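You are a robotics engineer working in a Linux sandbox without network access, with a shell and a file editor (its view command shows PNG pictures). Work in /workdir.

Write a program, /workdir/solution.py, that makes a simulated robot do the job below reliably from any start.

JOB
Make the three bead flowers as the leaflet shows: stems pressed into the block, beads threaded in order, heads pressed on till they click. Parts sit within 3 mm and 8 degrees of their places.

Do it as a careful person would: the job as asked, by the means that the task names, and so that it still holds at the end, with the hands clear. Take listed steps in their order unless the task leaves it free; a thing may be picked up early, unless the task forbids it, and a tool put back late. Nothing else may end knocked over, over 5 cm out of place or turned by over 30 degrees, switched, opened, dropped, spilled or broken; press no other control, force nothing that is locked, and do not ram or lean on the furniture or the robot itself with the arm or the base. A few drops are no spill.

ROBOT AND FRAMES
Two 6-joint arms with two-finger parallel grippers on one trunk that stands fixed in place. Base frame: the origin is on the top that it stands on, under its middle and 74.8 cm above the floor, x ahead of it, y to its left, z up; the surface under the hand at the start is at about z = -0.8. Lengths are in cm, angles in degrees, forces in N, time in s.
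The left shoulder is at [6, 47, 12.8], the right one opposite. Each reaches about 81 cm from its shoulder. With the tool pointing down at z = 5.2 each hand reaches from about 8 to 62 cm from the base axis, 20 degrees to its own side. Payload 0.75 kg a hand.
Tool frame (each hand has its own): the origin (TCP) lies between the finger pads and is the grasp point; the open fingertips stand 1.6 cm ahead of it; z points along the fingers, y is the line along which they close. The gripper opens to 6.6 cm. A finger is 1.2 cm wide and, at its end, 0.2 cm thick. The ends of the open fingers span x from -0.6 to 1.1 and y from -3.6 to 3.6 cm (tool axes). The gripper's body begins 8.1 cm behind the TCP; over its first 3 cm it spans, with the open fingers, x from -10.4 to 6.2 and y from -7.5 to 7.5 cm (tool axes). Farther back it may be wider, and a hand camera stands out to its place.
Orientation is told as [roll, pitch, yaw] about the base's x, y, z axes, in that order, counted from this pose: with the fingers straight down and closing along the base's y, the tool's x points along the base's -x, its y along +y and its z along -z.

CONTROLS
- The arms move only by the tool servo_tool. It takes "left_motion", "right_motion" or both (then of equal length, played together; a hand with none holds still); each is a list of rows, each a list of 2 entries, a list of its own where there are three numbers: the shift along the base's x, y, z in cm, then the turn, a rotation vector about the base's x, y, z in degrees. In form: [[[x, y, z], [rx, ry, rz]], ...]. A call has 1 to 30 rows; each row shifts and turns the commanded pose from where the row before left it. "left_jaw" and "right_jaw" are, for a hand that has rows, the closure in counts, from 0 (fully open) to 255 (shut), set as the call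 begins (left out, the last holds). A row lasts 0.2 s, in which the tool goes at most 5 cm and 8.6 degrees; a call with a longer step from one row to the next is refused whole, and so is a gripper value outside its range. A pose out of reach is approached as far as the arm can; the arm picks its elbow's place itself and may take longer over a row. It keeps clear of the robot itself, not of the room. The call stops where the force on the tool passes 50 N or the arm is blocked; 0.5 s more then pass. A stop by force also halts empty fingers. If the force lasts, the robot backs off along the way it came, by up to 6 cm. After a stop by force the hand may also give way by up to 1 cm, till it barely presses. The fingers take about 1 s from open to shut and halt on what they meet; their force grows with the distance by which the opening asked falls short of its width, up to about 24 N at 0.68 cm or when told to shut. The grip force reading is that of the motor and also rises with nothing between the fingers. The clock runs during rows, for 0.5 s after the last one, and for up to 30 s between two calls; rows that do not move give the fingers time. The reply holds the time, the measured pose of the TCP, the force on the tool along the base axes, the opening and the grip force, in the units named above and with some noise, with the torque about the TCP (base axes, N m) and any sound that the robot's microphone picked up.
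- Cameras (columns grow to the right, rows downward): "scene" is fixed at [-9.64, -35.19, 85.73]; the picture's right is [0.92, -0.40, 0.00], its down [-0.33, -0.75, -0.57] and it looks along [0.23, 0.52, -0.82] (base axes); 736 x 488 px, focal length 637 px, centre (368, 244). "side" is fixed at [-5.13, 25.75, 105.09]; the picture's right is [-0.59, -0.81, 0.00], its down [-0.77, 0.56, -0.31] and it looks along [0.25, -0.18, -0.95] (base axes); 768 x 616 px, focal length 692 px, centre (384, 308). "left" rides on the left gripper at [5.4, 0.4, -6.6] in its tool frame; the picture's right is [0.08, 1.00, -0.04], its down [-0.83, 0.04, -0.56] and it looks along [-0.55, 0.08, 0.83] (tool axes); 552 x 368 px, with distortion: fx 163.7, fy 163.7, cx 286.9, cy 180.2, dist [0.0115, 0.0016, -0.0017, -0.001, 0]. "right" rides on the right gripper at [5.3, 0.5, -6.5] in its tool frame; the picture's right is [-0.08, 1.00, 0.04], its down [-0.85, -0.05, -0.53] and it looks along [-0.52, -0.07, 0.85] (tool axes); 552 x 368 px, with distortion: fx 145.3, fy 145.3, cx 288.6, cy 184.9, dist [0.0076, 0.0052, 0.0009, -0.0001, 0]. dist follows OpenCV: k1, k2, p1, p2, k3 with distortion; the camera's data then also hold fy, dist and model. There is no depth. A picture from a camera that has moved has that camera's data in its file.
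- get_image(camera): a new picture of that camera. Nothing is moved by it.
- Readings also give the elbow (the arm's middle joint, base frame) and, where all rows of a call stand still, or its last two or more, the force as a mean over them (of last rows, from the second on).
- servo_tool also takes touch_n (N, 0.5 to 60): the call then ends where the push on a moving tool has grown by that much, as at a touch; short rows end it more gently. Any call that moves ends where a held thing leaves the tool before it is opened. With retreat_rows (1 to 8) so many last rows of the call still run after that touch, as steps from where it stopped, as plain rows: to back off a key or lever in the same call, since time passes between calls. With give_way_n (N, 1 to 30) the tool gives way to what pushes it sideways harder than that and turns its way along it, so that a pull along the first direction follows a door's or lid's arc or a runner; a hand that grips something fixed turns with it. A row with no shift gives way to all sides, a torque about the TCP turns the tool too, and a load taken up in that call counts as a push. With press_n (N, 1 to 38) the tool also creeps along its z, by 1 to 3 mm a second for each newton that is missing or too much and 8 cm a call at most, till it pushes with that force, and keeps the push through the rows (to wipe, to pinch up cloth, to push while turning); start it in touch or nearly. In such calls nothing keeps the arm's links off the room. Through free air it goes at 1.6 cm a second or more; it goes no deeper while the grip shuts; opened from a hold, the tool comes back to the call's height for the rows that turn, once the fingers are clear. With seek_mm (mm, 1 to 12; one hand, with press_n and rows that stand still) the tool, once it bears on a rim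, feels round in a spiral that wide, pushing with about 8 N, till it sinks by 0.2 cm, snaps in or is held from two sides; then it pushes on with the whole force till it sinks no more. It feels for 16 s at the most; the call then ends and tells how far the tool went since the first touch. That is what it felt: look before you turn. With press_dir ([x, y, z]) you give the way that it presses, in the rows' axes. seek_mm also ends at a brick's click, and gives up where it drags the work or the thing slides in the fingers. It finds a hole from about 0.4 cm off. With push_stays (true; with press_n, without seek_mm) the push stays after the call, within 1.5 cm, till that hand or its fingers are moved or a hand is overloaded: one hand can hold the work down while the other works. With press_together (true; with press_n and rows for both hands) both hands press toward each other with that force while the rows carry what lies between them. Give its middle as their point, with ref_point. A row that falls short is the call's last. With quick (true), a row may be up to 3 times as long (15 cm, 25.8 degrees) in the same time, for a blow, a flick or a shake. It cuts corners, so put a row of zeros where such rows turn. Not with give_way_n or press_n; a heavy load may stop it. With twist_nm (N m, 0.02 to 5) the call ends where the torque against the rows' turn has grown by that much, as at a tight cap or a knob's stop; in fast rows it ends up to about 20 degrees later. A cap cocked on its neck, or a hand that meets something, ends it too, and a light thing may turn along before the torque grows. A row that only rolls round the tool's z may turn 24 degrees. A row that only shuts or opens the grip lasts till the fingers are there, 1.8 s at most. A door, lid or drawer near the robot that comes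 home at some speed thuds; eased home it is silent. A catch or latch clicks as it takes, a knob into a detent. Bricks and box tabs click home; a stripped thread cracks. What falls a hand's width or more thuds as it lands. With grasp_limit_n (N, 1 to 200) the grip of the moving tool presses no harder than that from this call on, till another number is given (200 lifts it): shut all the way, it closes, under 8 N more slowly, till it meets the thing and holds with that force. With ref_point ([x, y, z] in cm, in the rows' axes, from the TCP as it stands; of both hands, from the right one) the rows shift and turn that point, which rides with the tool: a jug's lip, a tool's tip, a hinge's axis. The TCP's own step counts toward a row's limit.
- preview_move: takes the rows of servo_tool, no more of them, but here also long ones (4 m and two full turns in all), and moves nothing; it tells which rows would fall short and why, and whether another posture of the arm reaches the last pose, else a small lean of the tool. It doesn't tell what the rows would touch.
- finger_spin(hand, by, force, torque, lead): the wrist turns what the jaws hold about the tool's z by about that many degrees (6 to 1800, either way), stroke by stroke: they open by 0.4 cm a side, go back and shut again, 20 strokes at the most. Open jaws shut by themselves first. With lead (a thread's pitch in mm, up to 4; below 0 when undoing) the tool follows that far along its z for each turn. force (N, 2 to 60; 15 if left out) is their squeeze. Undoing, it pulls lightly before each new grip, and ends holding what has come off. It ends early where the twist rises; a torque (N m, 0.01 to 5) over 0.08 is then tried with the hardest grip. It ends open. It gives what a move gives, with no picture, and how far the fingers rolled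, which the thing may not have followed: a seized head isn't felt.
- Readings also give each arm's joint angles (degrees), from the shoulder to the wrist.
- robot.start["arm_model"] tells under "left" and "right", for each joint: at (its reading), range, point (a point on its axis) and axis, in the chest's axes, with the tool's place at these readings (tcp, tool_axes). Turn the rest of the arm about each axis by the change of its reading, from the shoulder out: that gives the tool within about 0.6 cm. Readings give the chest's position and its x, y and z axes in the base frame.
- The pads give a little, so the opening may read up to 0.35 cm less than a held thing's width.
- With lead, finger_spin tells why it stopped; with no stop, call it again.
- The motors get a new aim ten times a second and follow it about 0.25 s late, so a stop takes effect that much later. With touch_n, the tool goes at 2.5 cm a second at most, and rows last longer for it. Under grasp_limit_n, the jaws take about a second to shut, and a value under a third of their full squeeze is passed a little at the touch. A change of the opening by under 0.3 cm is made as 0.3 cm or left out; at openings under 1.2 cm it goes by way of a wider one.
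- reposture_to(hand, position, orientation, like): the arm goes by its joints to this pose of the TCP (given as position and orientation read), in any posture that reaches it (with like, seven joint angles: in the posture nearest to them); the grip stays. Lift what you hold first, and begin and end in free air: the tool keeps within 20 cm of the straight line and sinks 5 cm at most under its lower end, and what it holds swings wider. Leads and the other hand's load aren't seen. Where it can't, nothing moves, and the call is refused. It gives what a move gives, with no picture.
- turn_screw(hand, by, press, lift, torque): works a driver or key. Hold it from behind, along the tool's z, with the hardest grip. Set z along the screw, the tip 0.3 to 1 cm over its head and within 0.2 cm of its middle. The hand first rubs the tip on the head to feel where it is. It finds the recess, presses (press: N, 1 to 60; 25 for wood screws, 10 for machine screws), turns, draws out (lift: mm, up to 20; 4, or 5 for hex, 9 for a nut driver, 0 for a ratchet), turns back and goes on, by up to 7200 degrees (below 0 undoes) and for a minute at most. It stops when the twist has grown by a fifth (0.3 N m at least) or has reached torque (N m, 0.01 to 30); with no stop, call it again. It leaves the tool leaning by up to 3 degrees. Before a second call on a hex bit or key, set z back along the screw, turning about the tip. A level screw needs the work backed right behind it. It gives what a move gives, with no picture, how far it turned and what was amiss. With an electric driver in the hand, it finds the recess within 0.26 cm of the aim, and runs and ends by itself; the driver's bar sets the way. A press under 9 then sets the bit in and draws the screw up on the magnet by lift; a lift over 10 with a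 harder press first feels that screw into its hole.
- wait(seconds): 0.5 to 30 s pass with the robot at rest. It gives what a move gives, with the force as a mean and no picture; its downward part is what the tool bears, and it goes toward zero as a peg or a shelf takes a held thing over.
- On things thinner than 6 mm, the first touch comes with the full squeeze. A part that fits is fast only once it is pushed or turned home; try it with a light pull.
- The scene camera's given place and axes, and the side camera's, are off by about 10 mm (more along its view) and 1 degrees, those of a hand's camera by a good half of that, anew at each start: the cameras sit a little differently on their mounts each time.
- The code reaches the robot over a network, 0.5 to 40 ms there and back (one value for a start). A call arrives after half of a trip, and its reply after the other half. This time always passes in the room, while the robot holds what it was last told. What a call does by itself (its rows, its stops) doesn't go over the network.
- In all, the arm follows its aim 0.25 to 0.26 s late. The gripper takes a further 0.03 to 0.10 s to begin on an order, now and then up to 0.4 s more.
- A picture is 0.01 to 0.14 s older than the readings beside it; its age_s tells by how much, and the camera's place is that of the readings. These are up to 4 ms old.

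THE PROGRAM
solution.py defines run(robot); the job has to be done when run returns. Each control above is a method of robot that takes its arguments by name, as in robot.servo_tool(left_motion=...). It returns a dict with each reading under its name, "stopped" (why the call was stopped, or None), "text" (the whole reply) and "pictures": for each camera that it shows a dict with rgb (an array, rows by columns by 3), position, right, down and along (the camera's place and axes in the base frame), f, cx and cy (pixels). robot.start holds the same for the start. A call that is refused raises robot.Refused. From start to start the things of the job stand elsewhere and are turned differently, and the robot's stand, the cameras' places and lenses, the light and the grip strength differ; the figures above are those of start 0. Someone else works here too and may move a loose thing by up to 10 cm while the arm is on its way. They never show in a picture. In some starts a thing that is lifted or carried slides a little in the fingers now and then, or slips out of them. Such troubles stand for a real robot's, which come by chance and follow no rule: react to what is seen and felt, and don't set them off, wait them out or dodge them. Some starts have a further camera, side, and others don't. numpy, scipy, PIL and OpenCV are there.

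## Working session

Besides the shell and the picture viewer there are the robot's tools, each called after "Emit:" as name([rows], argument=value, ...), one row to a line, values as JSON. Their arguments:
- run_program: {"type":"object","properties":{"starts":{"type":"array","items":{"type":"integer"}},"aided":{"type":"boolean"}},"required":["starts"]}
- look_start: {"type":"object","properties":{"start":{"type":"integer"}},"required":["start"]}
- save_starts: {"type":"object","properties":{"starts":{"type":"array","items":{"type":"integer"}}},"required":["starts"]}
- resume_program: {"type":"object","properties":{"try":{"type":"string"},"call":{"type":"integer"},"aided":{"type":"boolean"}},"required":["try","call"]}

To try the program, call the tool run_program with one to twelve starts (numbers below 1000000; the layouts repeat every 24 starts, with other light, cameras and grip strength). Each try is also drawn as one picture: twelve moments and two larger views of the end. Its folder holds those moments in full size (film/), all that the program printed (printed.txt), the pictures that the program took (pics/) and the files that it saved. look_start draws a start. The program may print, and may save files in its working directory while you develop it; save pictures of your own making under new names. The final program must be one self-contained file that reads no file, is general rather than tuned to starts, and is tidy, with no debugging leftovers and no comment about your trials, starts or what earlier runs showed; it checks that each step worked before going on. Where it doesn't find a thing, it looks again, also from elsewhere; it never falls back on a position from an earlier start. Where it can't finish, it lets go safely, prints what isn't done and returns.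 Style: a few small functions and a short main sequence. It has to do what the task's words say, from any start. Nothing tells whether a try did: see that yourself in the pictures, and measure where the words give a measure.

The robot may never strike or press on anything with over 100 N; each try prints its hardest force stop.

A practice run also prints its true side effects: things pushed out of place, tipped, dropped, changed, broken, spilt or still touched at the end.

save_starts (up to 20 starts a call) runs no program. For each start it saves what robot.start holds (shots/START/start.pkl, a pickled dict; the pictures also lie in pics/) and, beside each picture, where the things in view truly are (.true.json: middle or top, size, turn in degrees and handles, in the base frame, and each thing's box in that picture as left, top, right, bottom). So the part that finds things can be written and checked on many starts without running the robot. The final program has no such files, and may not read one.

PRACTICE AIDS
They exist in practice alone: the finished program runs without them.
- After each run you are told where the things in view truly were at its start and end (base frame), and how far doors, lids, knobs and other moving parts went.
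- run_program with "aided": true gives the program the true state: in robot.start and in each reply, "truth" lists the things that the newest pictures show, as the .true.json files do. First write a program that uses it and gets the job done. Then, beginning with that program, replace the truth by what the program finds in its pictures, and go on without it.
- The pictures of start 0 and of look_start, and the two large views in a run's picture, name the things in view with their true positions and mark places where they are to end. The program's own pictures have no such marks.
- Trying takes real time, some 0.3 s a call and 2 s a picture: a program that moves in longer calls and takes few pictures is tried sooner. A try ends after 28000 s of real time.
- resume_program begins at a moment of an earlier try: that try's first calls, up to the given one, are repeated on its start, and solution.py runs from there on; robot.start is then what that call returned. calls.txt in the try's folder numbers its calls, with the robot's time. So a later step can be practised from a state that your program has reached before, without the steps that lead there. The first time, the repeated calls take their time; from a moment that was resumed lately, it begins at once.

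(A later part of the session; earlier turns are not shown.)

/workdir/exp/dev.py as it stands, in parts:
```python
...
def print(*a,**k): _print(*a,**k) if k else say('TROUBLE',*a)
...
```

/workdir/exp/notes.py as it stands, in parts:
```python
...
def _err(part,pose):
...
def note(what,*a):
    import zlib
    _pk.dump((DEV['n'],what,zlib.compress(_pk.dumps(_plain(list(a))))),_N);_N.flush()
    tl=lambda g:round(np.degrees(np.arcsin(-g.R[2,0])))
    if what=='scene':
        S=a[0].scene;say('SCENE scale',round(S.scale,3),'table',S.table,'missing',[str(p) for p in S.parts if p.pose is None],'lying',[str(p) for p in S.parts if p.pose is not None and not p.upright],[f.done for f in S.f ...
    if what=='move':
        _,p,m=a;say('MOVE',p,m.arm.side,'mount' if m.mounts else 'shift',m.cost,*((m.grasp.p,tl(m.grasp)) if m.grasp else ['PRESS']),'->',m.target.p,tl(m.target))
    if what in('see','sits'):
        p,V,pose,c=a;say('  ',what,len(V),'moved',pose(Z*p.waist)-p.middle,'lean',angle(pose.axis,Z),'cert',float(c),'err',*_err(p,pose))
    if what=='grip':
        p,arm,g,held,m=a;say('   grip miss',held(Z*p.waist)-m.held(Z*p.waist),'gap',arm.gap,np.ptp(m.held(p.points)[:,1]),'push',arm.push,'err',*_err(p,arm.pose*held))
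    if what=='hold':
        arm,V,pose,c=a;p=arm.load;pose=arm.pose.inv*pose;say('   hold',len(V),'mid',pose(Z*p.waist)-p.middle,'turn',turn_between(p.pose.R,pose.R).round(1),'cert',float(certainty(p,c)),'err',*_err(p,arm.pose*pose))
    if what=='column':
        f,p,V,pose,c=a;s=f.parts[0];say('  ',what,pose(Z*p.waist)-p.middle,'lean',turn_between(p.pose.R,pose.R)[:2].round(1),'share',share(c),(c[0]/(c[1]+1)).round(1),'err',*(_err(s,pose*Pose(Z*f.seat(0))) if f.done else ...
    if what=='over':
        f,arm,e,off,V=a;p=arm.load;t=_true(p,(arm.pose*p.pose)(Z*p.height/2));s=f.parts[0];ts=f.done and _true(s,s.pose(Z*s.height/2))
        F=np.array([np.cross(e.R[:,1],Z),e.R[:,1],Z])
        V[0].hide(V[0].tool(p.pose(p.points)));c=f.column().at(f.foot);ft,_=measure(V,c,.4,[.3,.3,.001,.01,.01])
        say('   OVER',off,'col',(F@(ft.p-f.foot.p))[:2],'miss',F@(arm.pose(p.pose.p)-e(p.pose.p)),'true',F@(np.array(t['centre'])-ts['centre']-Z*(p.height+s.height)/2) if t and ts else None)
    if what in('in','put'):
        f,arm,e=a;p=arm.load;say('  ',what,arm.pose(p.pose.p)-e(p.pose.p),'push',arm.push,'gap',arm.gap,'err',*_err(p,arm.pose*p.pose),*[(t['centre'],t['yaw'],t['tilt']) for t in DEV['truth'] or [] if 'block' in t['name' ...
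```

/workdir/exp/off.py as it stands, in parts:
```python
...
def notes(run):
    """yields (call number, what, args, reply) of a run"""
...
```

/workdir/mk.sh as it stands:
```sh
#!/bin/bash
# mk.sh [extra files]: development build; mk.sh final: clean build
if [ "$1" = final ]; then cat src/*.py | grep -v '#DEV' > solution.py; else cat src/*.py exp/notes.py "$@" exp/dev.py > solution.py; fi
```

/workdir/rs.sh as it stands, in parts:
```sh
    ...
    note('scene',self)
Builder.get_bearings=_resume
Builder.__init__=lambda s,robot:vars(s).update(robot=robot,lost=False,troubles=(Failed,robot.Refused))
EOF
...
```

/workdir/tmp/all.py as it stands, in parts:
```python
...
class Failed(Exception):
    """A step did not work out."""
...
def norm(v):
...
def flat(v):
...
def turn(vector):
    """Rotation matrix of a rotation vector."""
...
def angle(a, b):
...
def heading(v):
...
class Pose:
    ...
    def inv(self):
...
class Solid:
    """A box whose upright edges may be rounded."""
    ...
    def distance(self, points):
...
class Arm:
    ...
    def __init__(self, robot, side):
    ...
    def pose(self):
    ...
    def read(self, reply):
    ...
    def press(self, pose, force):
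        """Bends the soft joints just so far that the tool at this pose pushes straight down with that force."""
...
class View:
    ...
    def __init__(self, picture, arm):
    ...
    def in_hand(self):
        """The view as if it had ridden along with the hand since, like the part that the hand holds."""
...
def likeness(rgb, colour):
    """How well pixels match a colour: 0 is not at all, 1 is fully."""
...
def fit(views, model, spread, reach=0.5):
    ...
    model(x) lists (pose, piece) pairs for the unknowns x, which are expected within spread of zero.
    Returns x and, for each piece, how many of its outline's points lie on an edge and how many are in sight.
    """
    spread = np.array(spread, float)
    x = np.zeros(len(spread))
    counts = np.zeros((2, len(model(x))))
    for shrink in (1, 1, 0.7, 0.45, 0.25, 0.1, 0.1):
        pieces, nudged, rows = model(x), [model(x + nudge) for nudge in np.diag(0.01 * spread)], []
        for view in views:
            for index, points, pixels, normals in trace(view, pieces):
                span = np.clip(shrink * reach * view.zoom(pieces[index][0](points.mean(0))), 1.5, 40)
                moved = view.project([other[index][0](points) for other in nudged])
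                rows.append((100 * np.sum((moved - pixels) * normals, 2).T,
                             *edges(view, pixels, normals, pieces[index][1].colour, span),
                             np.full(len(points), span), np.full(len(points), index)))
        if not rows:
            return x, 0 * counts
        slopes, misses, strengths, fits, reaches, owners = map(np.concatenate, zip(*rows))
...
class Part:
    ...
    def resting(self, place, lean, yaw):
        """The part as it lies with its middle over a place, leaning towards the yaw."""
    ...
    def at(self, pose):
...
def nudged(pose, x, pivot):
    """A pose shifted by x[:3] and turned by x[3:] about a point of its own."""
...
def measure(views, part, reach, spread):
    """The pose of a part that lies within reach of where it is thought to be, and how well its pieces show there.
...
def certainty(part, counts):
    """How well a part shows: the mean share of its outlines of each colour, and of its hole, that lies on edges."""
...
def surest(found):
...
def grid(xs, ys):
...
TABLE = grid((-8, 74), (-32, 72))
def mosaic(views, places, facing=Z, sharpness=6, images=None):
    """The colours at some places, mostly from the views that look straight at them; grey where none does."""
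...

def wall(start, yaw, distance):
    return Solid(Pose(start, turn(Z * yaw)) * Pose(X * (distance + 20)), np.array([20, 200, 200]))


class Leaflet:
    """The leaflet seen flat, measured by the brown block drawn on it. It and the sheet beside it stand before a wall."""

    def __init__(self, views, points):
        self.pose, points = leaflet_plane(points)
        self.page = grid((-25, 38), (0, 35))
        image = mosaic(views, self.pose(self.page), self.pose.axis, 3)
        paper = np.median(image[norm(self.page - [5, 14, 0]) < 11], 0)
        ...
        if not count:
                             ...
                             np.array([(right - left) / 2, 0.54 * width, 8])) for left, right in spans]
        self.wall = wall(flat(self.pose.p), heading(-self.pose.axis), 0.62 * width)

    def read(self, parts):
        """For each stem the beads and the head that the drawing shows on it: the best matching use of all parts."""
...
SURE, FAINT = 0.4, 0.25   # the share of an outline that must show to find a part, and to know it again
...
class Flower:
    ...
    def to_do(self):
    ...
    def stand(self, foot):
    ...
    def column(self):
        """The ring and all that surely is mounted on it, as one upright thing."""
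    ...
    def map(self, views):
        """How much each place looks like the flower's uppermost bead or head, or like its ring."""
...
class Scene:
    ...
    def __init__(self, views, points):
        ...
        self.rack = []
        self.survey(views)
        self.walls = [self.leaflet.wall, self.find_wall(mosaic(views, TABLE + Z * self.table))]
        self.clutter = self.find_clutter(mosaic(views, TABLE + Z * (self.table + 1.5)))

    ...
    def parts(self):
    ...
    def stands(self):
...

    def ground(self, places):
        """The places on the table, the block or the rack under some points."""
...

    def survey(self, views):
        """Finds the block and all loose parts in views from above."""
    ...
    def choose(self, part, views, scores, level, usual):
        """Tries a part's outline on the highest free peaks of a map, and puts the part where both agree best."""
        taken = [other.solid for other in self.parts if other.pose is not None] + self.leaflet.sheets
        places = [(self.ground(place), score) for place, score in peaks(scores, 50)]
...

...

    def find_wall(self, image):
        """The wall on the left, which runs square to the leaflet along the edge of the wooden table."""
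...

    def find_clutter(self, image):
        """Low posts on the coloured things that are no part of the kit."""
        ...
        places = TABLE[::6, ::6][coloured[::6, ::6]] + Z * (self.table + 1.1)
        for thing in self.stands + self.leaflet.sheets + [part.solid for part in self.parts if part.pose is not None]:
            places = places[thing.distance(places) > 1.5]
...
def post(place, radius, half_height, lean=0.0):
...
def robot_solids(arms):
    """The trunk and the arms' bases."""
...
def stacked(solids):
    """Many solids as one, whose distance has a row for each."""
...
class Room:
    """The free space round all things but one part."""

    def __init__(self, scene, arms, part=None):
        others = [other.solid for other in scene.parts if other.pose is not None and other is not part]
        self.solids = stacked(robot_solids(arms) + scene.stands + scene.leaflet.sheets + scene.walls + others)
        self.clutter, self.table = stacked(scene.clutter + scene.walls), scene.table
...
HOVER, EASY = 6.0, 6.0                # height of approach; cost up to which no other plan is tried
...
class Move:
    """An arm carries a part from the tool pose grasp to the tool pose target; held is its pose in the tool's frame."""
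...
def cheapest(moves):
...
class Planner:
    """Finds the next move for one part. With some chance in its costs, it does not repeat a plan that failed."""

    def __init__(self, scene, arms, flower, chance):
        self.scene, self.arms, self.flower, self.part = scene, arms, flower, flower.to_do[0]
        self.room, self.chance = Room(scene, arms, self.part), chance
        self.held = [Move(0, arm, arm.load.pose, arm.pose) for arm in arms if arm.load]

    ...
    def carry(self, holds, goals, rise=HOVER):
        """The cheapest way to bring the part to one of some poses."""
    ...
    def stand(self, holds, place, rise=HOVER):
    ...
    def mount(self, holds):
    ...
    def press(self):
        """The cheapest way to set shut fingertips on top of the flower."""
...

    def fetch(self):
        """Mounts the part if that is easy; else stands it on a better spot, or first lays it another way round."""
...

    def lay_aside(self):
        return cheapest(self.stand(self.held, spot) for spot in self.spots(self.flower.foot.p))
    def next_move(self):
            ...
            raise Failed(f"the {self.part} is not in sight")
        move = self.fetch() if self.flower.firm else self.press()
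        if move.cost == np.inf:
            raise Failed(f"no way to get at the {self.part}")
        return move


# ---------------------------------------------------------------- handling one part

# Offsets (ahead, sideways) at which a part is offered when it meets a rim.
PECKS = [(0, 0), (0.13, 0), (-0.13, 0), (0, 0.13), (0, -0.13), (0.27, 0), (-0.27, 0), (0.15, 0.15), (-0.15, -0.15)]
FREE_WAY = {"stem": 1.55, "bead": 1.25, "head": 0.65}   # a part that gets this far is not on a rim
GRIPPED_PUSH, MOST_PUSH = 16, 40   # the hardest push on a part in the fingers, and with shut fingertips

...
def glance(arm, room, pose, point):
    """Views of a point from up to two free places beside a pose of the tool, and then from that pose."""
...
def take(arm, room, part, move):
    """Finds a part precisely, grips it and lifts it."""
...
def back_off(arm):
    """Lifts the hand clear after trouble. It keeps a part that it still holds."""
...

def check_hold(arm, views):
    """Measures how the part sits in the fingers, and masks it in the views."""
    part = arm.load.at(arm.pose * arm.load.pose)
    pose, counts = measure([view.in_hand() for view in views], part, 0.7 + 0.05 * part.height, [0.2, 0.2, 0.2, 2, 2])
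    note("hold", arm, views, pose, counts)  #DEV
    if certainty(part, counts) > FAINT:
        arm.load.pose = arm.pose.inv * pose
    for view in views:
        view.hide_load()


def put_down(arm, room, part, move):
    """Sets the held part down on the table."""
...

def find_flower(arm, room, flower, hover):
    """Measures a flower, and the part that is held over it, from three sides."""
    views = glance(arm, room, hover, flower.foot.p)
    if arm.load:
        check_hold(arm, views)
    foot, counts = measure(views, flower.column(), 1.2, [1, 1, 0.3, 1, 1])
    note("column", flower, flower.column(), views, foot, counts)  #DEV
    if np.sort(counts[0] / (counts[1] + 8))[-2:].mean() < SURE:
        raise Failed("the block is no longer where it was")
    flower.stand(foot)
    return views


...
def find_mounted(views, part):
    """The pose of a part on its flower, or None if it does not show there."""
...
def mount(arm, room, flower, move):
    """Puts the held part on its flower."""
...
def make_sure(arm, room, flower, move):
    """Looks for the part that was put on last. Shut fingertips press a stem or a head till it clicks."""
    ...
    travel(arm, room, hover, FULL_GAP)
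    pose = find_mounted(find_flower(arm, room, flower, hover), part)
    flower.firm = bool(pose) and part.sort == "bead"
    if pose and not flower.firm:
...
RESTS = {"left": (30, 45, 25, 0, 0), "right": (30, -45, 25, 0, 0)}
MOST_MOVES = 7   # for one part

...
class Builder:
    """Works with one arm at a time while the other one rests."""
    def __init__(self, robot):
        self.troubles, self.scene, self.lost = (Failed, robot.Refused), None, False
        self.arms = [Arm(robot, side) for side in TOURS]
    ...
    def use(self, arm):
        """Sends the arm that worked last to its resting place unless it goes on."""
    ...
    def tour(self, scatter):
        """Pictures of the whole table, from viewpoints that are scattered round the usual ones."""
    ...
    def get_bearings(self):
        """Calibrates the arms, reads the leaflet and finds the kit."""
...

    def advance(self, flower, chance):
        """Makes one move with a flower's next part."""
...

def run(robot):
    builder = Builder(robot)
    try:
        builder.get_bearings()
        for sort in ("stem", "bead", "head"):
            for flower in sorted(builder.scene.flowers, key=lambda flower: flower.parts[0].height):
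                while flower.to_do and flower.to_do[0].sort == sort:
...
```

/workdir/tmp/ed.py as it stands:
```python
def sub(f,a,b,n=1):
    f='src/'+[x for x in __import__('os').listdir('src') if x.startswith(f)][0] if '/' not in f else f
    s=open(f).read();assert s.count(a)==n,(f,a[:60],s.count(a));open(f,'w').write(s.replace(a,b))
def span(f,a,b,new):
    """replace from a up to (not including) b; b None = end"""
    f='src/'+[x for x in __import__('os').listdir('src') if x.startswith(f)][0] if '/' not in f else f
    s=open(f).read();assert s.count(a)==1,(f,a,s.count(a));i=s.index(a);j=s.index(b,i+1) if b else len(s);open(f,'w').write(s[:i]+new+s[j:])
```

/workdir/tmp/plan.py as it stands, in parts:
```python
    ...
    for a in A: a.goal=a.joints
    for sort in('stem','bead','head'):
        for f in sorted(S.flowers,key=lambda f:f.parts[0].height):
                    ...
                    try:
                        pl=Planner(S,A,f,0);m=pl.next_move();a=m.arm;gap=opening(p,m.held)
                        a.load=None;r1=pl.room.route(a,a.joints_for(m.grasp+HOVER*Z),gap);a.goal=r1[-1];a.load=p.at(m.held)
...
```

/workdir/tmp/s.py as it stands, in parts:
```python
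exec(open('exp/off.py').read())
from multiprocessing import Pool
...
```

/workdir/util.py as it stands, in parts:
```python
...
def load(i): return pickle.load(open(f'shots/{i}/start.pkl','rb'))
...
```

View /workdir/tmp/a.png

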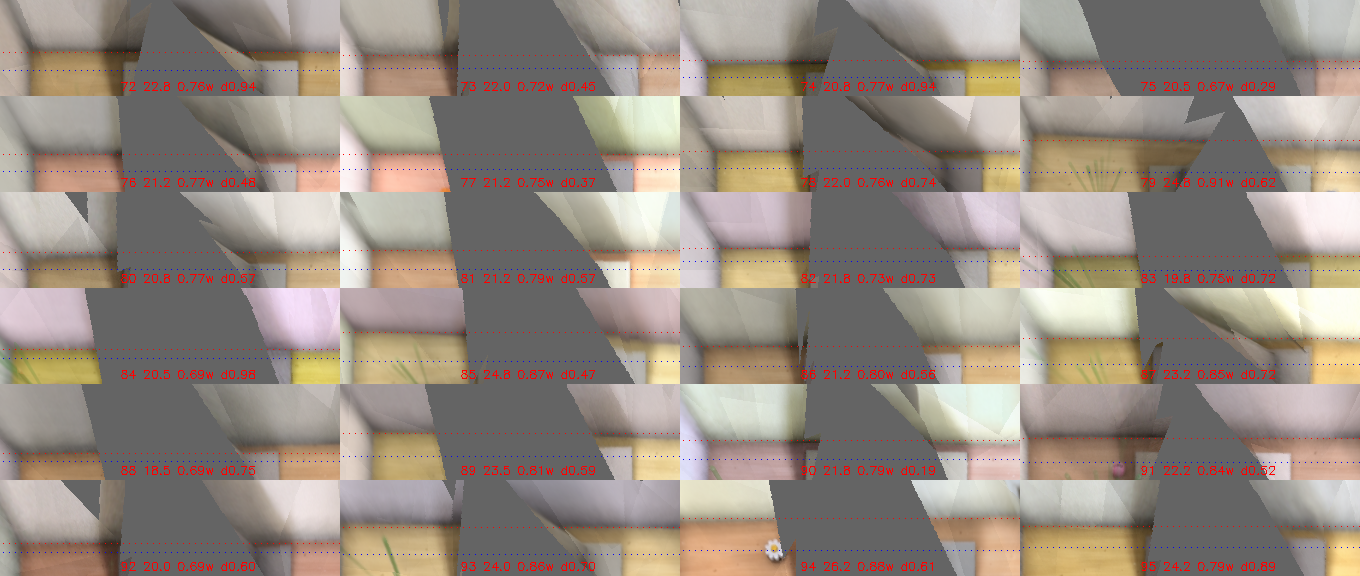

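```bash
cd /workdir && export OMP_NUM_THREADS=1 OPENBLAS_NUM_THREADS=1; python - <<'EOF'
exec(open('tmp/ed.py').read())
span('f_','    def find_wall(self, image):','    def find_clutter','''    def find_wall(self, views, way, gap):
        """The wall beyond all things in some direction from the leaflet. It stands a gap off the wooden table's edge."""
        frame = Pose(flat(self.leaflet.pose.p) + Z * self.table, turn(Z * heading(way)))
        things = np.concatenate([thing.points for thing in self.stands + self.solids()])
        places = grid(frame.inv(things)[:, 0].max(initial=16) + np.array([-1, 14]), (-40, 45))
        wood = likeness(mosaic(views, frame(places)), "wood")
        drop = np.percentile(wood[:-6] - wood[6:], 82, axis=1)
        edge = places[3 + np.argmax(drop) if drop.max() > 0.08 else -1, 0, 0]
        return Solid(frame * Pose(X * (edge + gap + 20)), np.array([20, 200, 200]))

''')
sub('f_','''        self.walls = [self.leaflet.wall, self.find_wall(mosaic(views, TABLE + Z * self.table))]''','''        self.walls = [self.find_wall(views, -self.leaflet.pose.axis, 0), self.find_wall(views, -self.leaflet.pose.R[:, 0], 1)]''')
sub('f_','''    def ground(self, places):''','''    def solids(self, but=None):
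        return [part.solid for part in self.parts if part.pose is not None and part is not but]

    def ground(self, places):''')
sub('f_','''[other.solid for other in self.parts if other.pose is not None] + self.leaflet.sheets''','''self.solids() + self.leaflet.sheets''')
sub('f_','''self.leaflet.sheets + [part.solid for part in self.parts if part.pose is not None]:''','''self.leaflet.sheets + self.solids():''')
sub('g_','''        others = [other.solid for other in scene.parts if other.pose is not None and other is not part]
        self.solids = stacked(robot_solids(arms) + scene.stands + scene.leaflet.sheets + scene.walls + others)''','''        self.solids = stacked(robot_solids(arms) + scene.stands + scene.leaflet.sheets + scene.walls + scene.solids(but=part))''')
span('e_','def wall(start','class Leaflet','')
sub('e_','''        self.wall = wall(flat(self.pose.p), heading(-self.pose.axis), 0.62 * width)
''','')
EOF
mkdir -p tmp/old_scenes; cp tmp/scene_*.pkl tmp/old_scenes/; time python tmp/s.py 022 029 030_start9; python - <<'EOF'
exec(open('exp/off.py').read())
for f in sorted(glob.glob('tmp/old_scenes/*02[29]*')):
    a=pickle.load(open(f,'rb'));b=pickle.load(open(f.replace('old_scenes/',''),'rb'));p=np.array([10.,47,5]);print(f[-6:-4],'%.1f/%.1f'%(a.walls[1].distance(p),b.walls[1].distance(p)),end='  ')
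EOF
grep -n "blue head" runs/030_start95/out.txt | grep "MOVE\|TROU" | head; awk '/MOVE/ && /blue head/ {c++} c>=1&&c<=2' runs/030_start95/out.txt | grep -v "True \[" | cut -c1-170 | head -30; python tmp/v.py 030_start95 862:column:7
```

```text
t73 | t72 | t74 | t75 | t76 | t77 | t78 | t79 | t80 [('green stem', [-0.7, 0.4, -0.7])] [] [] | t81 | t83 | t82 | t84 | t85 | t86 | t88 | t87 | t89 | t90 | t91 | t93 | t92 | t94 | t95 | 72 16.8/16.8  73 16.1/15.9  74 14.3/14.3  75 20.0/19.8  76 17.9/17.9  77 17.4/17.2  78 20.5/20.5  79 11.0/11.3  80 20.5/20.3  81 19.5/19.5  82 14.8/15.0  83 17.1/17.1  84 21.0/21.0  85 18.8/18.8  86 15.0/15.0  87 21.2/21.2  88 25.7/25.5  89 21.5/22.0  201:[817 780s] MOVE blue head left mount 5.40 [42.21 -5.56  2.72] 20 -> [38.7  22.66 11.65] 20
212:[855 817s] MOVE blue head left shift 0.75 PRESS -> [39.05 22.49 13.53] 0
214:[862 822s] TROUBLE Trouble with the blue head: the block is no longer where it was
220:[908 880s] MOVE blue head left shift 0.84 PRESS -> [39.1  22.54 13.46] 0
222:[916 896s] TROUBLE Trouble with the blue head: the block is no longer where it was
227:[962 951s] MOVE blue head left shift 0.95 PRESS -> [39.05 22.64 13.51] 0
229:[970 964s] TROUBLE Trouble with the blue head: the block is no longer where it was
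238:[1016 1020s] MOVE blue head left shift 1.15 PRESS -> [39.07 22.55 13.46] 0
240:[1024 1047s] TROUBLE Trouble with the blue head: the block is no longer where it was
245:[1066 1099s] MOVE blue head left shift 1.31 PRESS -> [38.61 22.36 13.49] 0
[817 780s] MOVE blue head left mount 5.40 [42.21 -5.56  2.72] 20 -> [38.7  22.66 11.65] 20
[824 787s]    see 3 moved [ 0.23 -0.25 -0.45] lean 0.06 cert 0.65 err [nan nan nan] None
[830 793s]    grip miss [-0.13  0.   -0.04] gap 4.20 4.25 push 0.60 err [nan nan nan] None
[839 802s]    hold 3 mid [ 0.02  0.08 -0.35] turn [ 0.4  1.7 -0.2] cert 0.86 err [nan nan nan] None
[839 802s]    column [ 0.05  0.04 -0.17] lean [-0.3 -0. ] share 0.72 [0.9 0.  0.6 0.7 0.7] err [nan nan nan] None
[845 807s]    OVER (0, 0) col [0.01 0.01] miss [ 0.   -0.03  0.24] true None
[849 810s]       probe -0.09/0 -0.30/1 -0.63/1 -0.97/1
[850 812s]       press 6 5.10 [-0.11  0.15 -0.04]
[851 812s]       press 11 13.20 [-0.07  0.12 -0.08]
[852 814s]       press 16 18.00 [-0.09  0.13 -0.09]
[853 814s]    in [0.12 0.02 0.07] push -0.70 gap 4.20 err [nan nan nan] None
[855 817s] MOVE blue head left shift 0.75 PRESS -> [39.05 22.49 13.53] 0
[862 822s]    column [-0.1   0.04 -0.01] lean [-0.  -0.3] share 0.17 [0.5 0.  0.1 0.  0.2] err [nan nan nan] None
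[862 822s] TROUBLE Trouble with the blue head: the block is no longer where it was
[908 880s]    block 0.66
[908 880s] SCENE scale 0.99 table -0.13 missing [] lying ['red head'] [5, 6, 5]
real	2m52.778s
user	5m34.349s
sys	0m3.317s
```

View /workdir/tmp/a.png

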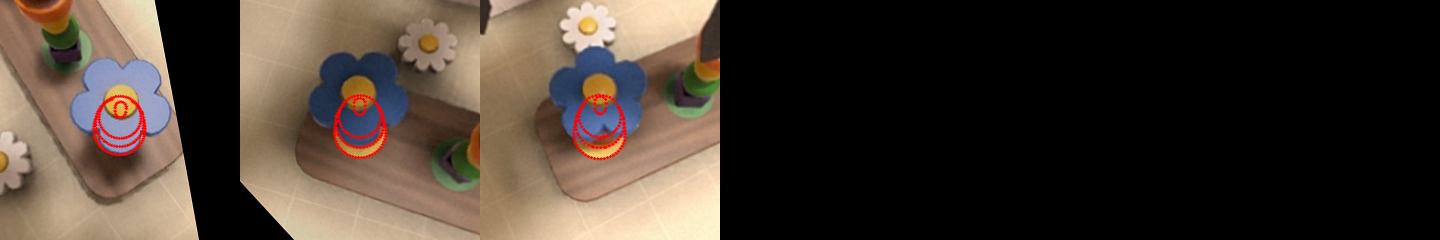

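```bash
cd /workdir; grep -c "head.*PRESS" runs/0{28,29,30}*/out.txt | grep -v ":0"; python - <<'EOF'
import glob,re
for f in sorted(glob.glob('runs/0[23][089]*/out.txt')):
    if f<'runs/028': continue
    cur=None;o=[];last=0;snap=False
    for l in open(f):
        m=re.search(r'MOVE (\w+) (\w+)',l)
        if m: cur=m[1][0]+m[2][0];last=0;snap=False
        if 'snap' in l: snap=True
        m=re.search(r'press (\d+) (\S+)',l)
        if m:
            if snap: o.append('%s %.0f-%.0f'%(cur,last,float(m[2])));snap=False
            last=float(m[2])
        elif snap and ('probe' in l or ' in ' in l): o.append(cur+' early');snap=False
    print(f[5:-8],', '.join(o))
EOF
ls runs/020*/pics | head -30; grep -h "" shots/0/pics/000_scene.true.json | head -c 1500
```

```text
runs/028_start75/out.txt:3
runs/030_start95/out.txt:6
028_start75 ys 25-30, os 21-24, gs 24-27, bh 24-27, wh 23-29, rh 27-32
028_start81 ys 19-22, os 25-28, gs 19-23, bh 8-12, wh 6-14, rh 8-14
029_start84 ys 14-18, os 8-13, gs 10-14
029_start85 ys 11-16, os 10-14, gs 9-15
029_start86 ys 8-15, os 4-12, gs 15-19, bh 0-9, wh 9-13, rh 1-11
029_start87 ys 15-17, os 16-20
029_start88 ys 11-14, os 14-21, gs 14-16, bh 0-4, wh 0-8, rh 0-6
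029_start89 ys 9-16, os 9-12, gs 7-15, bh 0-11, wh 0-8, rh 0-4
030_start108 ys 22-26, os 24-31, gs 24-27, bh 12-17, wh 6-13, rh 3-14
030_start109 ys 14-17, os 7-15, gs 8-13, bh 10-17, wh 10-17, rh 7-15
030_start111 ys 15-20, os 14-16, gs 17-20, bh 7-13, wh 0-4, rh 6-12
030_start90 ys 15-19, os 20-26, gs 19-23, bh 3-15, wh 0-3, rh 1-14
030_start91 ys 6-15, os 10-13, bh 5-14, wh 15-22, rh 14-20
030_start92 ys 16-18, os 13-16, gs 12-16, bh 7-13, wh 15-19, rh 7-13
030_start93 ys 0-8, os 8-14, gs 0-9, bh 8-12, wh 3-13, rh 6-18
030_start94 ys 0-7, os 0-10, gs 0-10, bh 2-11
030_start95 ys 24-25, os 23-25, gs 24-28
111_right.json
111_right.png
120_left.json
120_left.png
136_left.json
136_left.png
138_left.json
138_left.png
140_left.json
140_left.png
143_left.json
143_left.png
145_left.json
145_left.png
150_left.json
150_left.png
152_left.json
152_left.png
154_left.json
154_left.png
156_left.json
156_left.png
160_left.json
160_left.png
162_left.json
162_left.png
164_left.json
164_left.png
{"time_s": 0.0, "things": [{"name": "flower block", "centre": [32.2, 12.3, 0.8], "size": [22.2, 8.1, 3.2], "yaw": -107.0, "tilt": 0, "foot_top_z": [-0.8, 2.5], "box": [451, 187, 526, 310]}, {"name": "round bead", "centre": [21.5, -0.4, 0.3], "size": [2.5, 2.5, 2.1], "yaw": 167.0, "tilt": 0, "foot_top_z": [-0.8, 1.3], "box": [456, 326, 472, 342]}, {"name": "disc bead", "centre": [13.6, 24.7, -0.2], "size": [3.0, 3.0, 1.2], "yaw": -56.0, "tilt": 0, "foot_top_z": [-0.8, 0.4], "box": [343, 221, 361, 239]}, {"name": "round bead", "centre": [44.3, 11.0, 0.3], "size": [2.5, 2.5, 2.1], "yaw": 152.0, "tilt": 0, "foot_top_z": [-0.8, 1.3], "box": [546, 222, 561, 237]}, {"name": "cube bead", "centre": [0.7, -9.6, 0.2], "size": [2.0, 2.0, 2.0], "yaw": -97.0, "tilt": 0, "foot_top_z": [-0.8, 1.2], "box": [351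, 435, 369, 457]}, {"name": "round bead", "centre": [24.9, -5.9, 0.3], "size": [2.5, 2.5, 2.1], "yaw": -177.0, "tilt": 0, "foot_top_z": [-0.8, 1.3], "box": [495, 349, 512, 365]}, {"name": "barrel bead", "centre": [13.4, 11.3, 0.5], "size": [2.0, 2.0, 2.6], "yaw": -71.0, "tilt": 0, "foot_top_z": [-0.8, 1.9], "box": [377, 282, 389, 299]}, {"name": "disc bead", "centre": [12.1, 32.5, -0.2], "size": [3.0, 3.0, 1.2], "yaw": -151.0, "tilt": 0, "foot_top_z": [-0.8, 0.4], "box": [318, 191, 336, 208]}, {"name": "round bead", "centre": [16.1, -12.4, 0.3], "size": [2.5, 2.5, 2.1], "yaw": 88.0, "tilt": 0, "foot_top_z": [-0.8, 1.3], "box": [463, 411, 480, 429]}, {"name": "barrel bead", "centre": [47
```

```bash
cd /workdir && export OMP_NUM_THREADS=1 OPENBLAS_NUM_THREADS=1; awk '/MOVE/ {p=/green stem/} p' runs/030_start91/out.txt | cut -c1-150 | tail -9; python - <<'EOF'
exec(open('tmp/ed.py').read())
span('h_','def find_flower(','    foot, counts = measure(views, flower.column()','''def find_flower(views, flower):
    """Measures where a flower stands."""
''')
sub('h_','''    flower.stand(foot)
    return views
''','''    flower.stand(foot)
''')
sub('h_','''        find_flower(arm, room, flower, hover)
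        entry''','''        views = glance(arm, room, hover, flower.foot.p)
        check_hold(arm, views)
        find_flower(views, flower)
        entry''')
sub('h_','''    pose = find_mounted(find_flower(arm, room, flower, hover), part)
''','''    views = glance(arm, room, hover, flower.foot.p)
    pose = part.sort == "head" and find_mounted(views, part)
    if not pose:
        find_flower(views, flower)
        pose = find_mounted(views, part)
''')
EOF
(python tmp/plan.py 'runs/022*' > tmp/p1.txt &  python tmp/plan.py 'runs/029*' > tmp/p2.txt; python tmp/plan.py 'runs/030_start9*' >> tmp/p2.txt; wait); cat tmp/p1.txt tmp/p2.txt | cut -c1-230
```

```text
[180 188s]    hold 3 mid [-0.    0.1   0.01] turn [ 1.2 -0.7 -0. ] cert 0.94 err [nan nan nan] None
[180 188s]    column [-0.   -0.   -0.02] lean [-0. -0.] share 0.96 [1. 1.] err
[186 193s]    OVER (0, 0) col [0.02 0.02] miss [-0.03 -0.04  0.24] true None
[193 198s]       probe -0.09/-0 -0.40/0 -0.68/0 -1.08/1 -1.30/0 -1.56/0 -1.93/-0
[194 199s]    in [-0.03 -0.03  0.06] push 5.60 gap 0.52 err [nan nan nan] None
[196 202s] MOVE green stem left shift 0.75 PRESS -> [21.44 20.99 17.12] 0
[203 207s]    column [-0.    0.01  0.02] lean [0. 0.] share 0.91 [1.  0.8] err [nan nan nan] None
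[203 207s]    sits 3 moved [-0.09  0.01  0.06] lean 0.56 cert 0.80 err [nan nan nan] None
[210 214s]    !! ['heard: snap']
72 14s purb r5(20,20); greb r5(20,20); redh l12(-10,-10) l11(30,-48) l2(0,0)
73 11s purb r5(20,20); purb r6(-10,-10) l2(0,0); yelb r4(0,0) l2(0,0); redh l12(30,-48) l2(0,0)
74 15s teab l5(-20,-20); redh r14(0,0) r12(40,-38) l2(0,0)
75 10s orab l13(-20,-20); pinb l5(20,20); redh l11(30,-48) l2(0,0)
76 12s greb r3(0,0) l2(0,0); bluh r5(20,20); whih r3(0,0) l2(0,0); redh l11(30,-48) l2(0,0)
77 8s orab l5(-20,-20); redh l13(-20,58) l2(0,0)
78 14s purb r4(10,10) l2(0,0); greb r3(0,0) l2(0,0); purb r4(0,0) l3(0,0); yelb l6(-20,-20); redh l14(-20,58) l2(0,0)
79 9s pinb r5(20,20); purb r5(20,20); bluh r8(-20,-20); redh l12(-30,48) l2(10,10)
80 14s orab l6(20,20); redh l12(-10,-10) l11(30,-48) l2(0,0)
81 9s redh l11(30,-48) l2(0,0)
82 9s purb r4(0,0) l2(0,0); purb l5(-20,-20); redh l14(30,-48) l2(0,0)
83 9s purb r13(40,40); redh l11(30,-48) l2(0,0)
84 16s bluh r5(10,10) l2(0,0); redh l11(0,0) l10(30,-48) l2(0,0)
85 10s greb l6(-30,-30); redh l11(-30,48) l2(0,0)
86 11s greb l7(-20,-20); teab r5(20,20); greb l5(-20,-20); greb r4(0,0) l2(0,0); redh l16(30,-48) l2(0,0)
87 8s pinb r5(10,10); redh l11(30,-48) l2(0,0)
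88 9s redh l11(-30,48) l2(0,0)
89 17s bluh l9(-20,-20); whih r4(10,10) l2(0,0); redh l11(0,0) l11(30,-48) l2(0,0)
90 8s redh l11(30,-48) l2(0,0)
91 11s pinb l9(-30,-30); whib r3(0,0) l2(0,0); redh l11(30,-48) l2(0,0)
92 8s yelb l5(20,20); redh l11(-30,48) l2(10,10)
93 8s redh l11(30,-48) l2(0,0)
94 8s greb l11(-10,-10); whih l5(-20,-20); redh FAIL no way to get at the red head
95 11s greb r6(10,10) l2(0,0); orab l8(-30,-30); bluh l5(20,20); redh l12(-30,48) l2(0,0)
```

```bash
cd /workdir && grep -H "TROUBLE" runs/0{28,29,30}*/out.txt | grep -v "are made" | sed 's/runs.//; s/.out.txt//; s/TROUBLE Trouble with the [a-z ]*://' | awk -F: '{c[$1]++; if (c[$1]<=3) print}' | cut -c1-120
```

```text
029_start84:[159 174s]  stopped in row 1 (left hand): the force on the tool passed its limit at 67 N (the readings are f
029_start84:[208 243s]  stopped in row 2 (left hand): the force on the tool passed its limit at 50 N (the readings are f
029_start84:[255 311s]  stopped in row 2 (left hand): the force on the tool passed its limit at 67 N (the readings are f
029_start85:[46 55s] TROUBLE Looking again: not all stems were found
029_start85:[794 753s]  the white bead is not on its flower
029_start85:[840 811s]  the white bead is not in sight
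029_start86:[319 304s]  the pink bead is no longer where it was
029_start87:[216 225s]  the green stem is not on its flower
029_start87:[269 306s]  the green stem is no longer where it was
029_start87:[312 363s]  the green stem is not in sight
030_start108:[355 328s]  the green stem does not go on
030_start111:[423 404s]  the pink bead is no longer where it was
030_start90:[318 287s]  the green stem does not go on
030_start90:[501 447s]  the green stem does not go on
030_start92:[756 715s]  the blue head is no longer where it was
030_start93:[282 269s]  the green bead is no longer where it was
030_start94:[759 703s]  no way to get at the white head
030_start94:[805 758s]  no way to get at the white head
030_start94:[850 816s]  no way to get at the white head
030_start95:[862 822s]  the block is no longer where it was
030_start95:[916 896s]  the block is no longer where it was
030_start95:[970 964s]  the block is no longer where it was
```

```bash
cd /workdir && export OMP_NUM_THREADS=1 OPENBLAS_NUM_THREADS=1; python - <<'EOF'
exec(open('tmp/ed.py').read())
# --- planner
sub('g_','''    def __init__(self, scene, arms, part=None):
        self.solids = stacked(robot_solids(arms) + scene.stands + scene.leaflet.sheets + scene.walls + scene.solids(but=part))''','''    def __init__(self, scene, arms, part=None, extra=()):
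        fixed = robot_solids(arms) + scene.stands + scene.leaflet.sheets + scene.walls
        self.solids = stacked([*fixed, *scene.solids(but=part), *extra])''')
sub('g_','''    def __init__(self, scene, arms, flower, chance):
        self.scene, self.arms, self.flower, self.part = scene, arms, flower, flower.to_do[0]
        self.room, self.chance = Room(scene, arms, self.part), chance
''','''    def __init__(self, scene, arms, part, chance=0, extra=()):
        self.scene, self.arms, self.part, self.flower = scene, arms, part, scene.flower_of(part)
        self.room, self.chance, self.due = Room(scene, arms, part, extra), chance, part is self.flower.to_do[0]
''')
span('g_','    def fetch(self):','    def lay_aside','''    def with_outlook(self, move, part, best):
        """The better of the best move so far and one that leaves the part lying so, with the cost of going on from there."""
        if move.cost >= best.cost:
            return best
        holds = self.holds(part)
        if not self.due:
            then = holds[0]
        elif part.upright or part.sort == "stem":
            then = self.mount(holds)
        else:
            then = self.stand(holds, self.scene.ground(part.middle))
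        return cheapest([best, replace(move, cost=move.cost + then.cost)])

    def fetch(self):
        """Mounts the part if that is due and easy; else stands it on a better spot, or first lays it another way round."""
        holds = self.held or self.holds(self.part)
        part, stands = self.part.at(self.part.pose or holds[0].grasp * holds[0].held), self.part.sort != "stem"
        best = self.mount(holds) if not stands or (self.due and part.upright and not self.held) else Move()
        spots = list(self.spots(part.middle)) if best.cost > EASY else []
        for spot in spots * stands:
            best = self.with_outlook(self.stand(holds, spot), part.resting(spot, 0, 0), best)
        if best.cost == np.inf and not part.upright:
            base = flat(part.middle) + Z * part.pose(part.points)[:, 2].min()
            for spot, yaw in itertools.product(spots, np.arange(0.0, 360, 45)):
                turned = part.at(nudged(part.pose, np.r_[spot - base, 0, 0, yaw], part.waist * Z))
                best = self.with_outlook(self.carry(holds, [turned.pose]), turned, best)
        return best

''')
sub('g_','''        move = self.fetch() if self.flower.firm else self.press()
        if move.cost == np.inf:
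            raise Failed(f"no way to get at the {self.part}")
        return move
''','''        move = self.fetch() if self.flower.firm else self.press()
        if move.cost == np.inf:
            raise Failed(f"no way to get at the {self.part}")
        return move


def hemmed_in(scene, arms, part):
    """Whether the flowers, once they stand, will be much in the way to a loose part."""
    flowers = [post(flower.foot.p, 2, flower.parts[0].height) for flower in scene.flowers]
    now, later = (Planner(scene, arms, part, extra=extra).holds(part)[0].cost for extra in ([], flowers))
    return later > now + EASY
''')
sub('f_','''    def solids(self, but=None):''','''    def flower_of(self, part):
        return next(flower for flower in self.flowers if part in flower.parts)

    def solids(self, but=None):''')
# --- in-hand multi-start, pecks
sub('h_','''PECKS = [(0, 0), (0.13, 0), (-0.13, 0), (0, 0.13), (0, -0.13), (0.27, 0), (-0.27, 0), (0.15, 0.15), (-0.15, -0.15)]''','''PECKS = [(0, 0), (-0.1, 0), (-0.03, 0), (-0.06, 0.1), (-0.06, -0.1), (0.12, 0), (-0.18, 0), (0.08, 0.13), (0.08, -0.13),
         (0.26, 0), (-0.28, 0)]''')
span('h_','def check_hold(','    for view in views:\n        view.hide_load','''def check_hold(arm, views):
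    """Measures how the part sits in the fingers, in which it may have slid or tipped, and masks it in the views."""
    part, riding = arm.load.at(arm.pose * arm.load.pose), [view.in_hand() for view in views]
    tip = arm.pose.R[:, 1] * 40 / (part.waist + 1.5)
    found = [(part.pose, FAINT)]
    for slid, tipped in [(0, 0), (0.5, 0), (1, 0), (0, 1), (0, -1), (0, 2), (0, -2)]:
        guess = part.at(nudged(part.pose, np.r_[-slid * Z, tipped * tip], part.waist * Z))
        pose, counts = measure(riding, guess, 0.7 + 0.05 * part.height, [0.2, 0.2, 0.2, 2, 2])
        found.append((pose, certainty(part, counts) - (0.15 if slid or tipped else 0)))
    note("hold", arm, views, *surest(found), [c for _, c in found[1:]])  #DEV
    arm.load.pose = arm.pose.inv * surest(found)[0]
''')
# --- main
sub('i_','MOST_MOVES = 7   # for one part','MOST_MOVES, MOST_TRIES = 8, 5   # moves for one part, and tries for one move')
sub('i_','''        self.troubles, self.scene, self.lost = (Failed, robot.Refused), None, False''','''        self.troubles, self.scene, self.part = (Failed, robot.Refused), None, None''')
span('i_','    def advance(self','def run(robot)','''    def advance(self, chance):
        """Plans one move with the part at hand and makes it."""
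        planner = Planner(self.scene, self.arms, self.part, chance)
        move, room, flower = planner.next_move(), planner.room, planner.flower
        note("move", self, planner.part, move)  #DEV
        self.use(move.arm)
        if not flower.firm:
            return make_sure(move.arm, room, flower, move)
        if not move.arm.load:
            take(move.arm, room, self.part, move)
        if move.mounts:
            mount(move.arm, room, flower, move)
        else:
            put_down(move.arm, room, self.part, move)

    def recover(self):
        """A part that slipped right over its flower may be on it. After other trouble, all is looked at anew."""
        arm, flower = self.busy, self.scene.flower_of(self.part)
        pose = arm.load and arm.pose * arm.load.pose
        back_off(arm)
        if pose and not arm.load and norm(flat(pose.p - flower.foot.p)) < 1 and self.part is flower.to_do[0]:
            flower.add(pose, firm=False)
        else:
            self.scene.survey(self.tour(3))
            note("scene", self)  #DEV

    def handle(self, part):
        """Makes one move with a part. After trouble it looks again and tries another way."""
        self.part = part
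        for failures in range(MOST_TRIES):
            try:
                if failures:
                    self.recover()
                return self.advance(chance=failures)
            except self.troubles as trouble:
                print(f"Trouble with the {part}: {trouble}")
        raise Failed(f"the {part} could not be handled")

    def add(self, flower):
        """Mounts a flower's next part."""
        part = flower.to_do[0]
        for _ in range(MOST_MOVES):
            self.handle(part)
            if part not in flower.to_do:
                return
        raise Failed(f"the {part} could not be mounted")

    def make_room(self):
        """Moves the beads and heads that the flowers would hem in to free spots."""
        for part in self.scene.loose:
            if part.sort != "stem" and part.pose and hemmed_in(self.scene, self.arms, part):
                self.handle(part)

    def withdraw(self):
        """Sets down what a hand still holds and takes the hands clear."""
        for arm in self.arms:
            try:
                if arm.load:
                    planner = Planner(self.scene, self.arms, self.part)
                    self.use(arm)
                    put_down(arm, planner.room, self.part, planner.lay_aside())
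                self.use(None)
            except self.troubles as trouble:
                print(f"The {self.busy.side} hand is not clear: {trouble}")


''')
sub('i_','''        builder.get_bearings()
''','''        builder.get_bearings()
        builder.make_room()
''')
s=open('exp/notes.py').read()
s=s.replace("arm,V,pose,c=a;p=arm.load;pose=arm.pose.inv*pose;","arm,V,pose,c,al=a;p=arm.load;pose=arm.pose.inv*pose;").replace("'cert',float(certainty(p,c)),'err',*_err(p,arm.pose*pose))","'cert',float(c),'err',*_err(p,arm.pose*pose),*(['ALT',np.array(al)] if np.argmax(al) else []))")
open('exp/notes.py','w').write(s)
s=open('tmp/plan.py').read()
s=s.replace("Planner(S,A,f,0)","Planner(S,A,p,0)").replace("    for sort in","""    for p in S.loose:
        if p.sort!='stem' and hemmed_in(S,A,p):
            m=Planner(S,A,p).next_move();out.append('EARLY %s %s%.0f'%(p,m.arm.side[0],m.cost));p.pose=m.target*m.held
    for sort in""")
open('tmp/plan.py','w').write(s)
s=open('rs.sh').read().replace("lost=False","part=None").replace("Builder.get_bearings=_resume","Builder.get_bearings=_resume;Builder.make_room=lambda s:None");open('rs.sh','w').write(s)
EOF
cat > tmp/hh.py <<'EOF'
"""in-hand regression: which holds take another start"""
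exec(open('exp/off.py').read())
from multiprocessing import Pool
def one(run):
    global note
    out=[]
    for n,w,get,L in notes(run):
        if w=='hold':
            a=get();arm,V=a[:2]
            for v in V: v.arm=arm
            def note(w,arm,V,pose,c,al):
                if np.argmax(al) or c<.35: out.append('%s:%d %s %s d=%s t=%.0f'%(run[-3:],n,arm.load,np.round(al,2),np.round(arm.pose.R.T@(pose.p-a[2].p),2),angle(pose.axis,a[2].axis)))
            check_hold(arm,V)
    return out
with Pool(2) as P:
    for o in P.map(one,sorted(sum([glob.glob('runs/'+a+'*') for a in sys.argv[1:]],[])),1): [print(l) for l in o[:4]]
EOF
time python tmp/hh.py 028 029 030
(python tmp/plan.py 'runs/022*' > tmp/p1.txt &  python tmp/plan.py 'runs/029*' > tmp/p2.txt; python tmp/plan.py 'runs/030_start9*' >> tmp/p2.txt; wait); cat tmp/p1.txt tmp/p2.txt | grep "EARLY\|FAIL" | cut -c1-230; wc -l tmp/p?.txt
```

```text
t75:238 green bead [0.68 0.53 0.28 0.4  0.53 0.75 0.38] d=[ 0.54  0.04 -0.16] t=30
t75:384 pink bead [0.72 0.59 0.33 0.46 0.51 0.79 0.38] d=[ 0.53  0.   -0.14] t=30
t75:458 green bead [0.72 0.57 0.26 0.43 0.55 0.8  0.4 ] d=[ 0.53  0.02 -0.15] t=29
t75:532 green bead [0.64 0.49 0.28 0.36 0.53 0.77 0.38] d=[ 0.54  0.01 -0.15] t=30
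t81:454 green bead [0.61 0.46 0.16 0.35 0.41 0.69 0.36] d=[ 0.53 -0.01 -0.26] t=30
t81:768 red head [0.37 0.23 0.21 0.09 0.5  0.17 0.43] d=[-0.34  0.   -0.11] t=7
t84:775 pink bead [ 0.63  0.29 -0.05  0.4   0.48  0.73  0.36] d=[ 0.5   0.02 -0.11] t=29
t84:848 green bead [ 0.12 -0.01  0.01  0.31 -0.07  0.    0.06] d=[-0.2  -0.17 -0.36] t=16
t85:346 pink bead [0.62 0.45 0.45 0.33 0.44 0.76 0.33] d=[ 0.49  0.01 -0.13] t=31
t85:562 green bead [0.7  0.53 0.51 0.38 0.39 0.79 0.34] d=[ 0.51  0.   -0.15] t=31
t85:672 white bead [ 0.47  0.04 -0.01  0.34  0.34  0.71  0.32] d=[ 0.52  0.01 -0.14] t=32
t85:689 white bead [0.47 0.31 0.14 0.34 0.34 0.78 0.32] d=[ 0.52 -0.01 -0.15] t=31
t86:604 green bead [0.66 0.45 0.17 0.28 0.4  0.69 0.29] d=[ 0.54  0.01 -0.18] t=32
t86:744 white bead [0.71 0.47 0.24 0.8  0.5  0.65 0.36] d=[ 0.25 -0.   -0.11] t=17
t86:855 red head [0.37 0.36 0.23 0.41 0.37 0.32 0.13] d=[0.22 0.   0.23] t=9
t86:883 red head [0.57 0.42 0.37 0.21 0.57 0.18 0.54] d=[-0.43 -0.01  0.11] t=10
t89:453 green bead [0.67 0.52 0.24 0.38 0.47 0.77 0.32] d=[ 0.49 -0.02 -0.23] t=30
108:217 green stem [0.5  0.37 0.38 0.37 0.81 0.29 0.81] d=[-1.16  0.27 -0.04] t=5
108:233 green stem [0.56 0.39 0.41 0.31 0.81 0.15 0.81] d=[-0.93  0.22 -0.03] t=4
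108:249 green stem [0.54 0.39 0.41 0.4  0.81 0.21 0.79] d=[-0.93  0.21 -0.02] t=4
108:265 green stem [0.55 0.41 0.41 0.4  0.82 0.2  0.82] d=[-0.97  0.22 -0.02] t=4
109:855 red head [0.39 0.27 0.23 0.14 0.55 0.15 0.45] d=[-0.38 -0.03 -0.11] t=8
111:352 pink bead [0.71 0.52 0.34 0.39 0.53 0.74 0.31] d=[ 0.52  0.02 -0.14] t=31
111:576 green bead [0.68 0.51 0.44 0.34 0.47 0.71 0.37] d=[ 0.5  -0.   -0.24] t=31
111:677 green bead [0.69 0.55 0.55 0.51 0.36 0.78 0.32] d=[ 0.49  0.01 -0.24] t=31
111:803 white bead [0.67 0.51 0.03 0.37 0.44 0.68 0.28] d=[ 0.53 -0.   -0.15] t=32
t91:233 green bead [0.73 0.55 0.29 0.49 0.48 0.75 0.42] d=[ 0.54  0.01 -0.27] t=30
t91:693 white bead [0.64 0.38 0.23 0.31 0.42 0.7  0.33] d=[ 0.57  0.01 -0.18] t=30
t91:832 red head [0.52 0.41 0.27 0.54 0.52 0.44 0.16] d=[ 0.4  -0.01  0.28] t=8
t91:860 red head [0.43 0.27 0.27 0.14 0.52 0.18 0.5 ] d=[-0.36  0.02 -0.12] t=8
t92:426 pink bead [0.69 0.45 0.35 0.74 0.47 0.6  0.33] d=[ 0.22  0.   -0.1 ] t=15
t92:511 green bead [0.68 0.52 0.3  0.8  0.53 0.61 0.39] d=[ 0.24  0.   -0.15] t=15
t94:231 green bead [0.73 0.58 0.36 0.5  0.54 0.76 0.35] d=[ 0.52 -0.   -0.15] t=31
t95:550 green bead [ 0.57  0.43 -0.03  0.28  0.44  0.64  0.31] d=[ 0.51  0.01 -0.27] t=32
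94 13s EARLY red head l13; EARLY green bead l10; whih l5(-20,-20)
  12 tmp/p1.txt
  12 tmp/p2.txt
  24 total
real	1m1.936s
user	1m57.919s
sys	0m1.699s
```

```bash
cd /workdir && export OMP_NUM_THREADS=1 OPENBLAS_NUM_THREADS=1; python - <<'EOF'
exec(open('tmp/ed.py').read())
span('h_','    tip = arm.pose.R[:, 1] * 40','    note("hold"','''    slips = [np.r_[-way * Z, 0, 0, 0] for way in (0, 0.5, 1)]
    if part.sort == "stem":
        slips += [np.r_[0, 0, 0, tip * arm.pose.R[:, 1]] for tip in (4, -4, 8, -8)]
    found = [(part.pose, FAINT)]
    for slip in slips:
        guess = part.at(nudged(part.pose, slip, part.waist * Z))
        pose, counts = measure(riding, guess, 0.7 + 0.05 * part.height, [0.2, 0.2, 0.2, 2, 2])
        found.append((pose, certainty(part, counts) - 0.15 * slip.any()))
''')
EOF
python tmp/hh.py 028 029 030; ./mk.sh; cp -r src tmp/src_031
```

```text
t84:848 green bead [ 0.12 -0.01  0.01] d=[ 0.13 -0.08  0.09] t=0
108:217 green stem [0.5  0.37 0.38 0.37 0.81 0.14 0.81] d=[-1.16  0.27 -0.03] t=5
108:233 green stem [0.56 0.39 0.41 0.32 0.82 0.17 0.81] d=[-0.94  0.22 -0.02] t=4
108:249 green stem [0.54 0.39 0.41 0.4  0.82 0.17 0.81] d=[-0.94  0.22 -0.01] t=4
108:265 green stem [0.55 0.41 0.41 0.39 0.82 0.18 0.8 ] d=[-0.97  0.22 -0.01] t=4
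```

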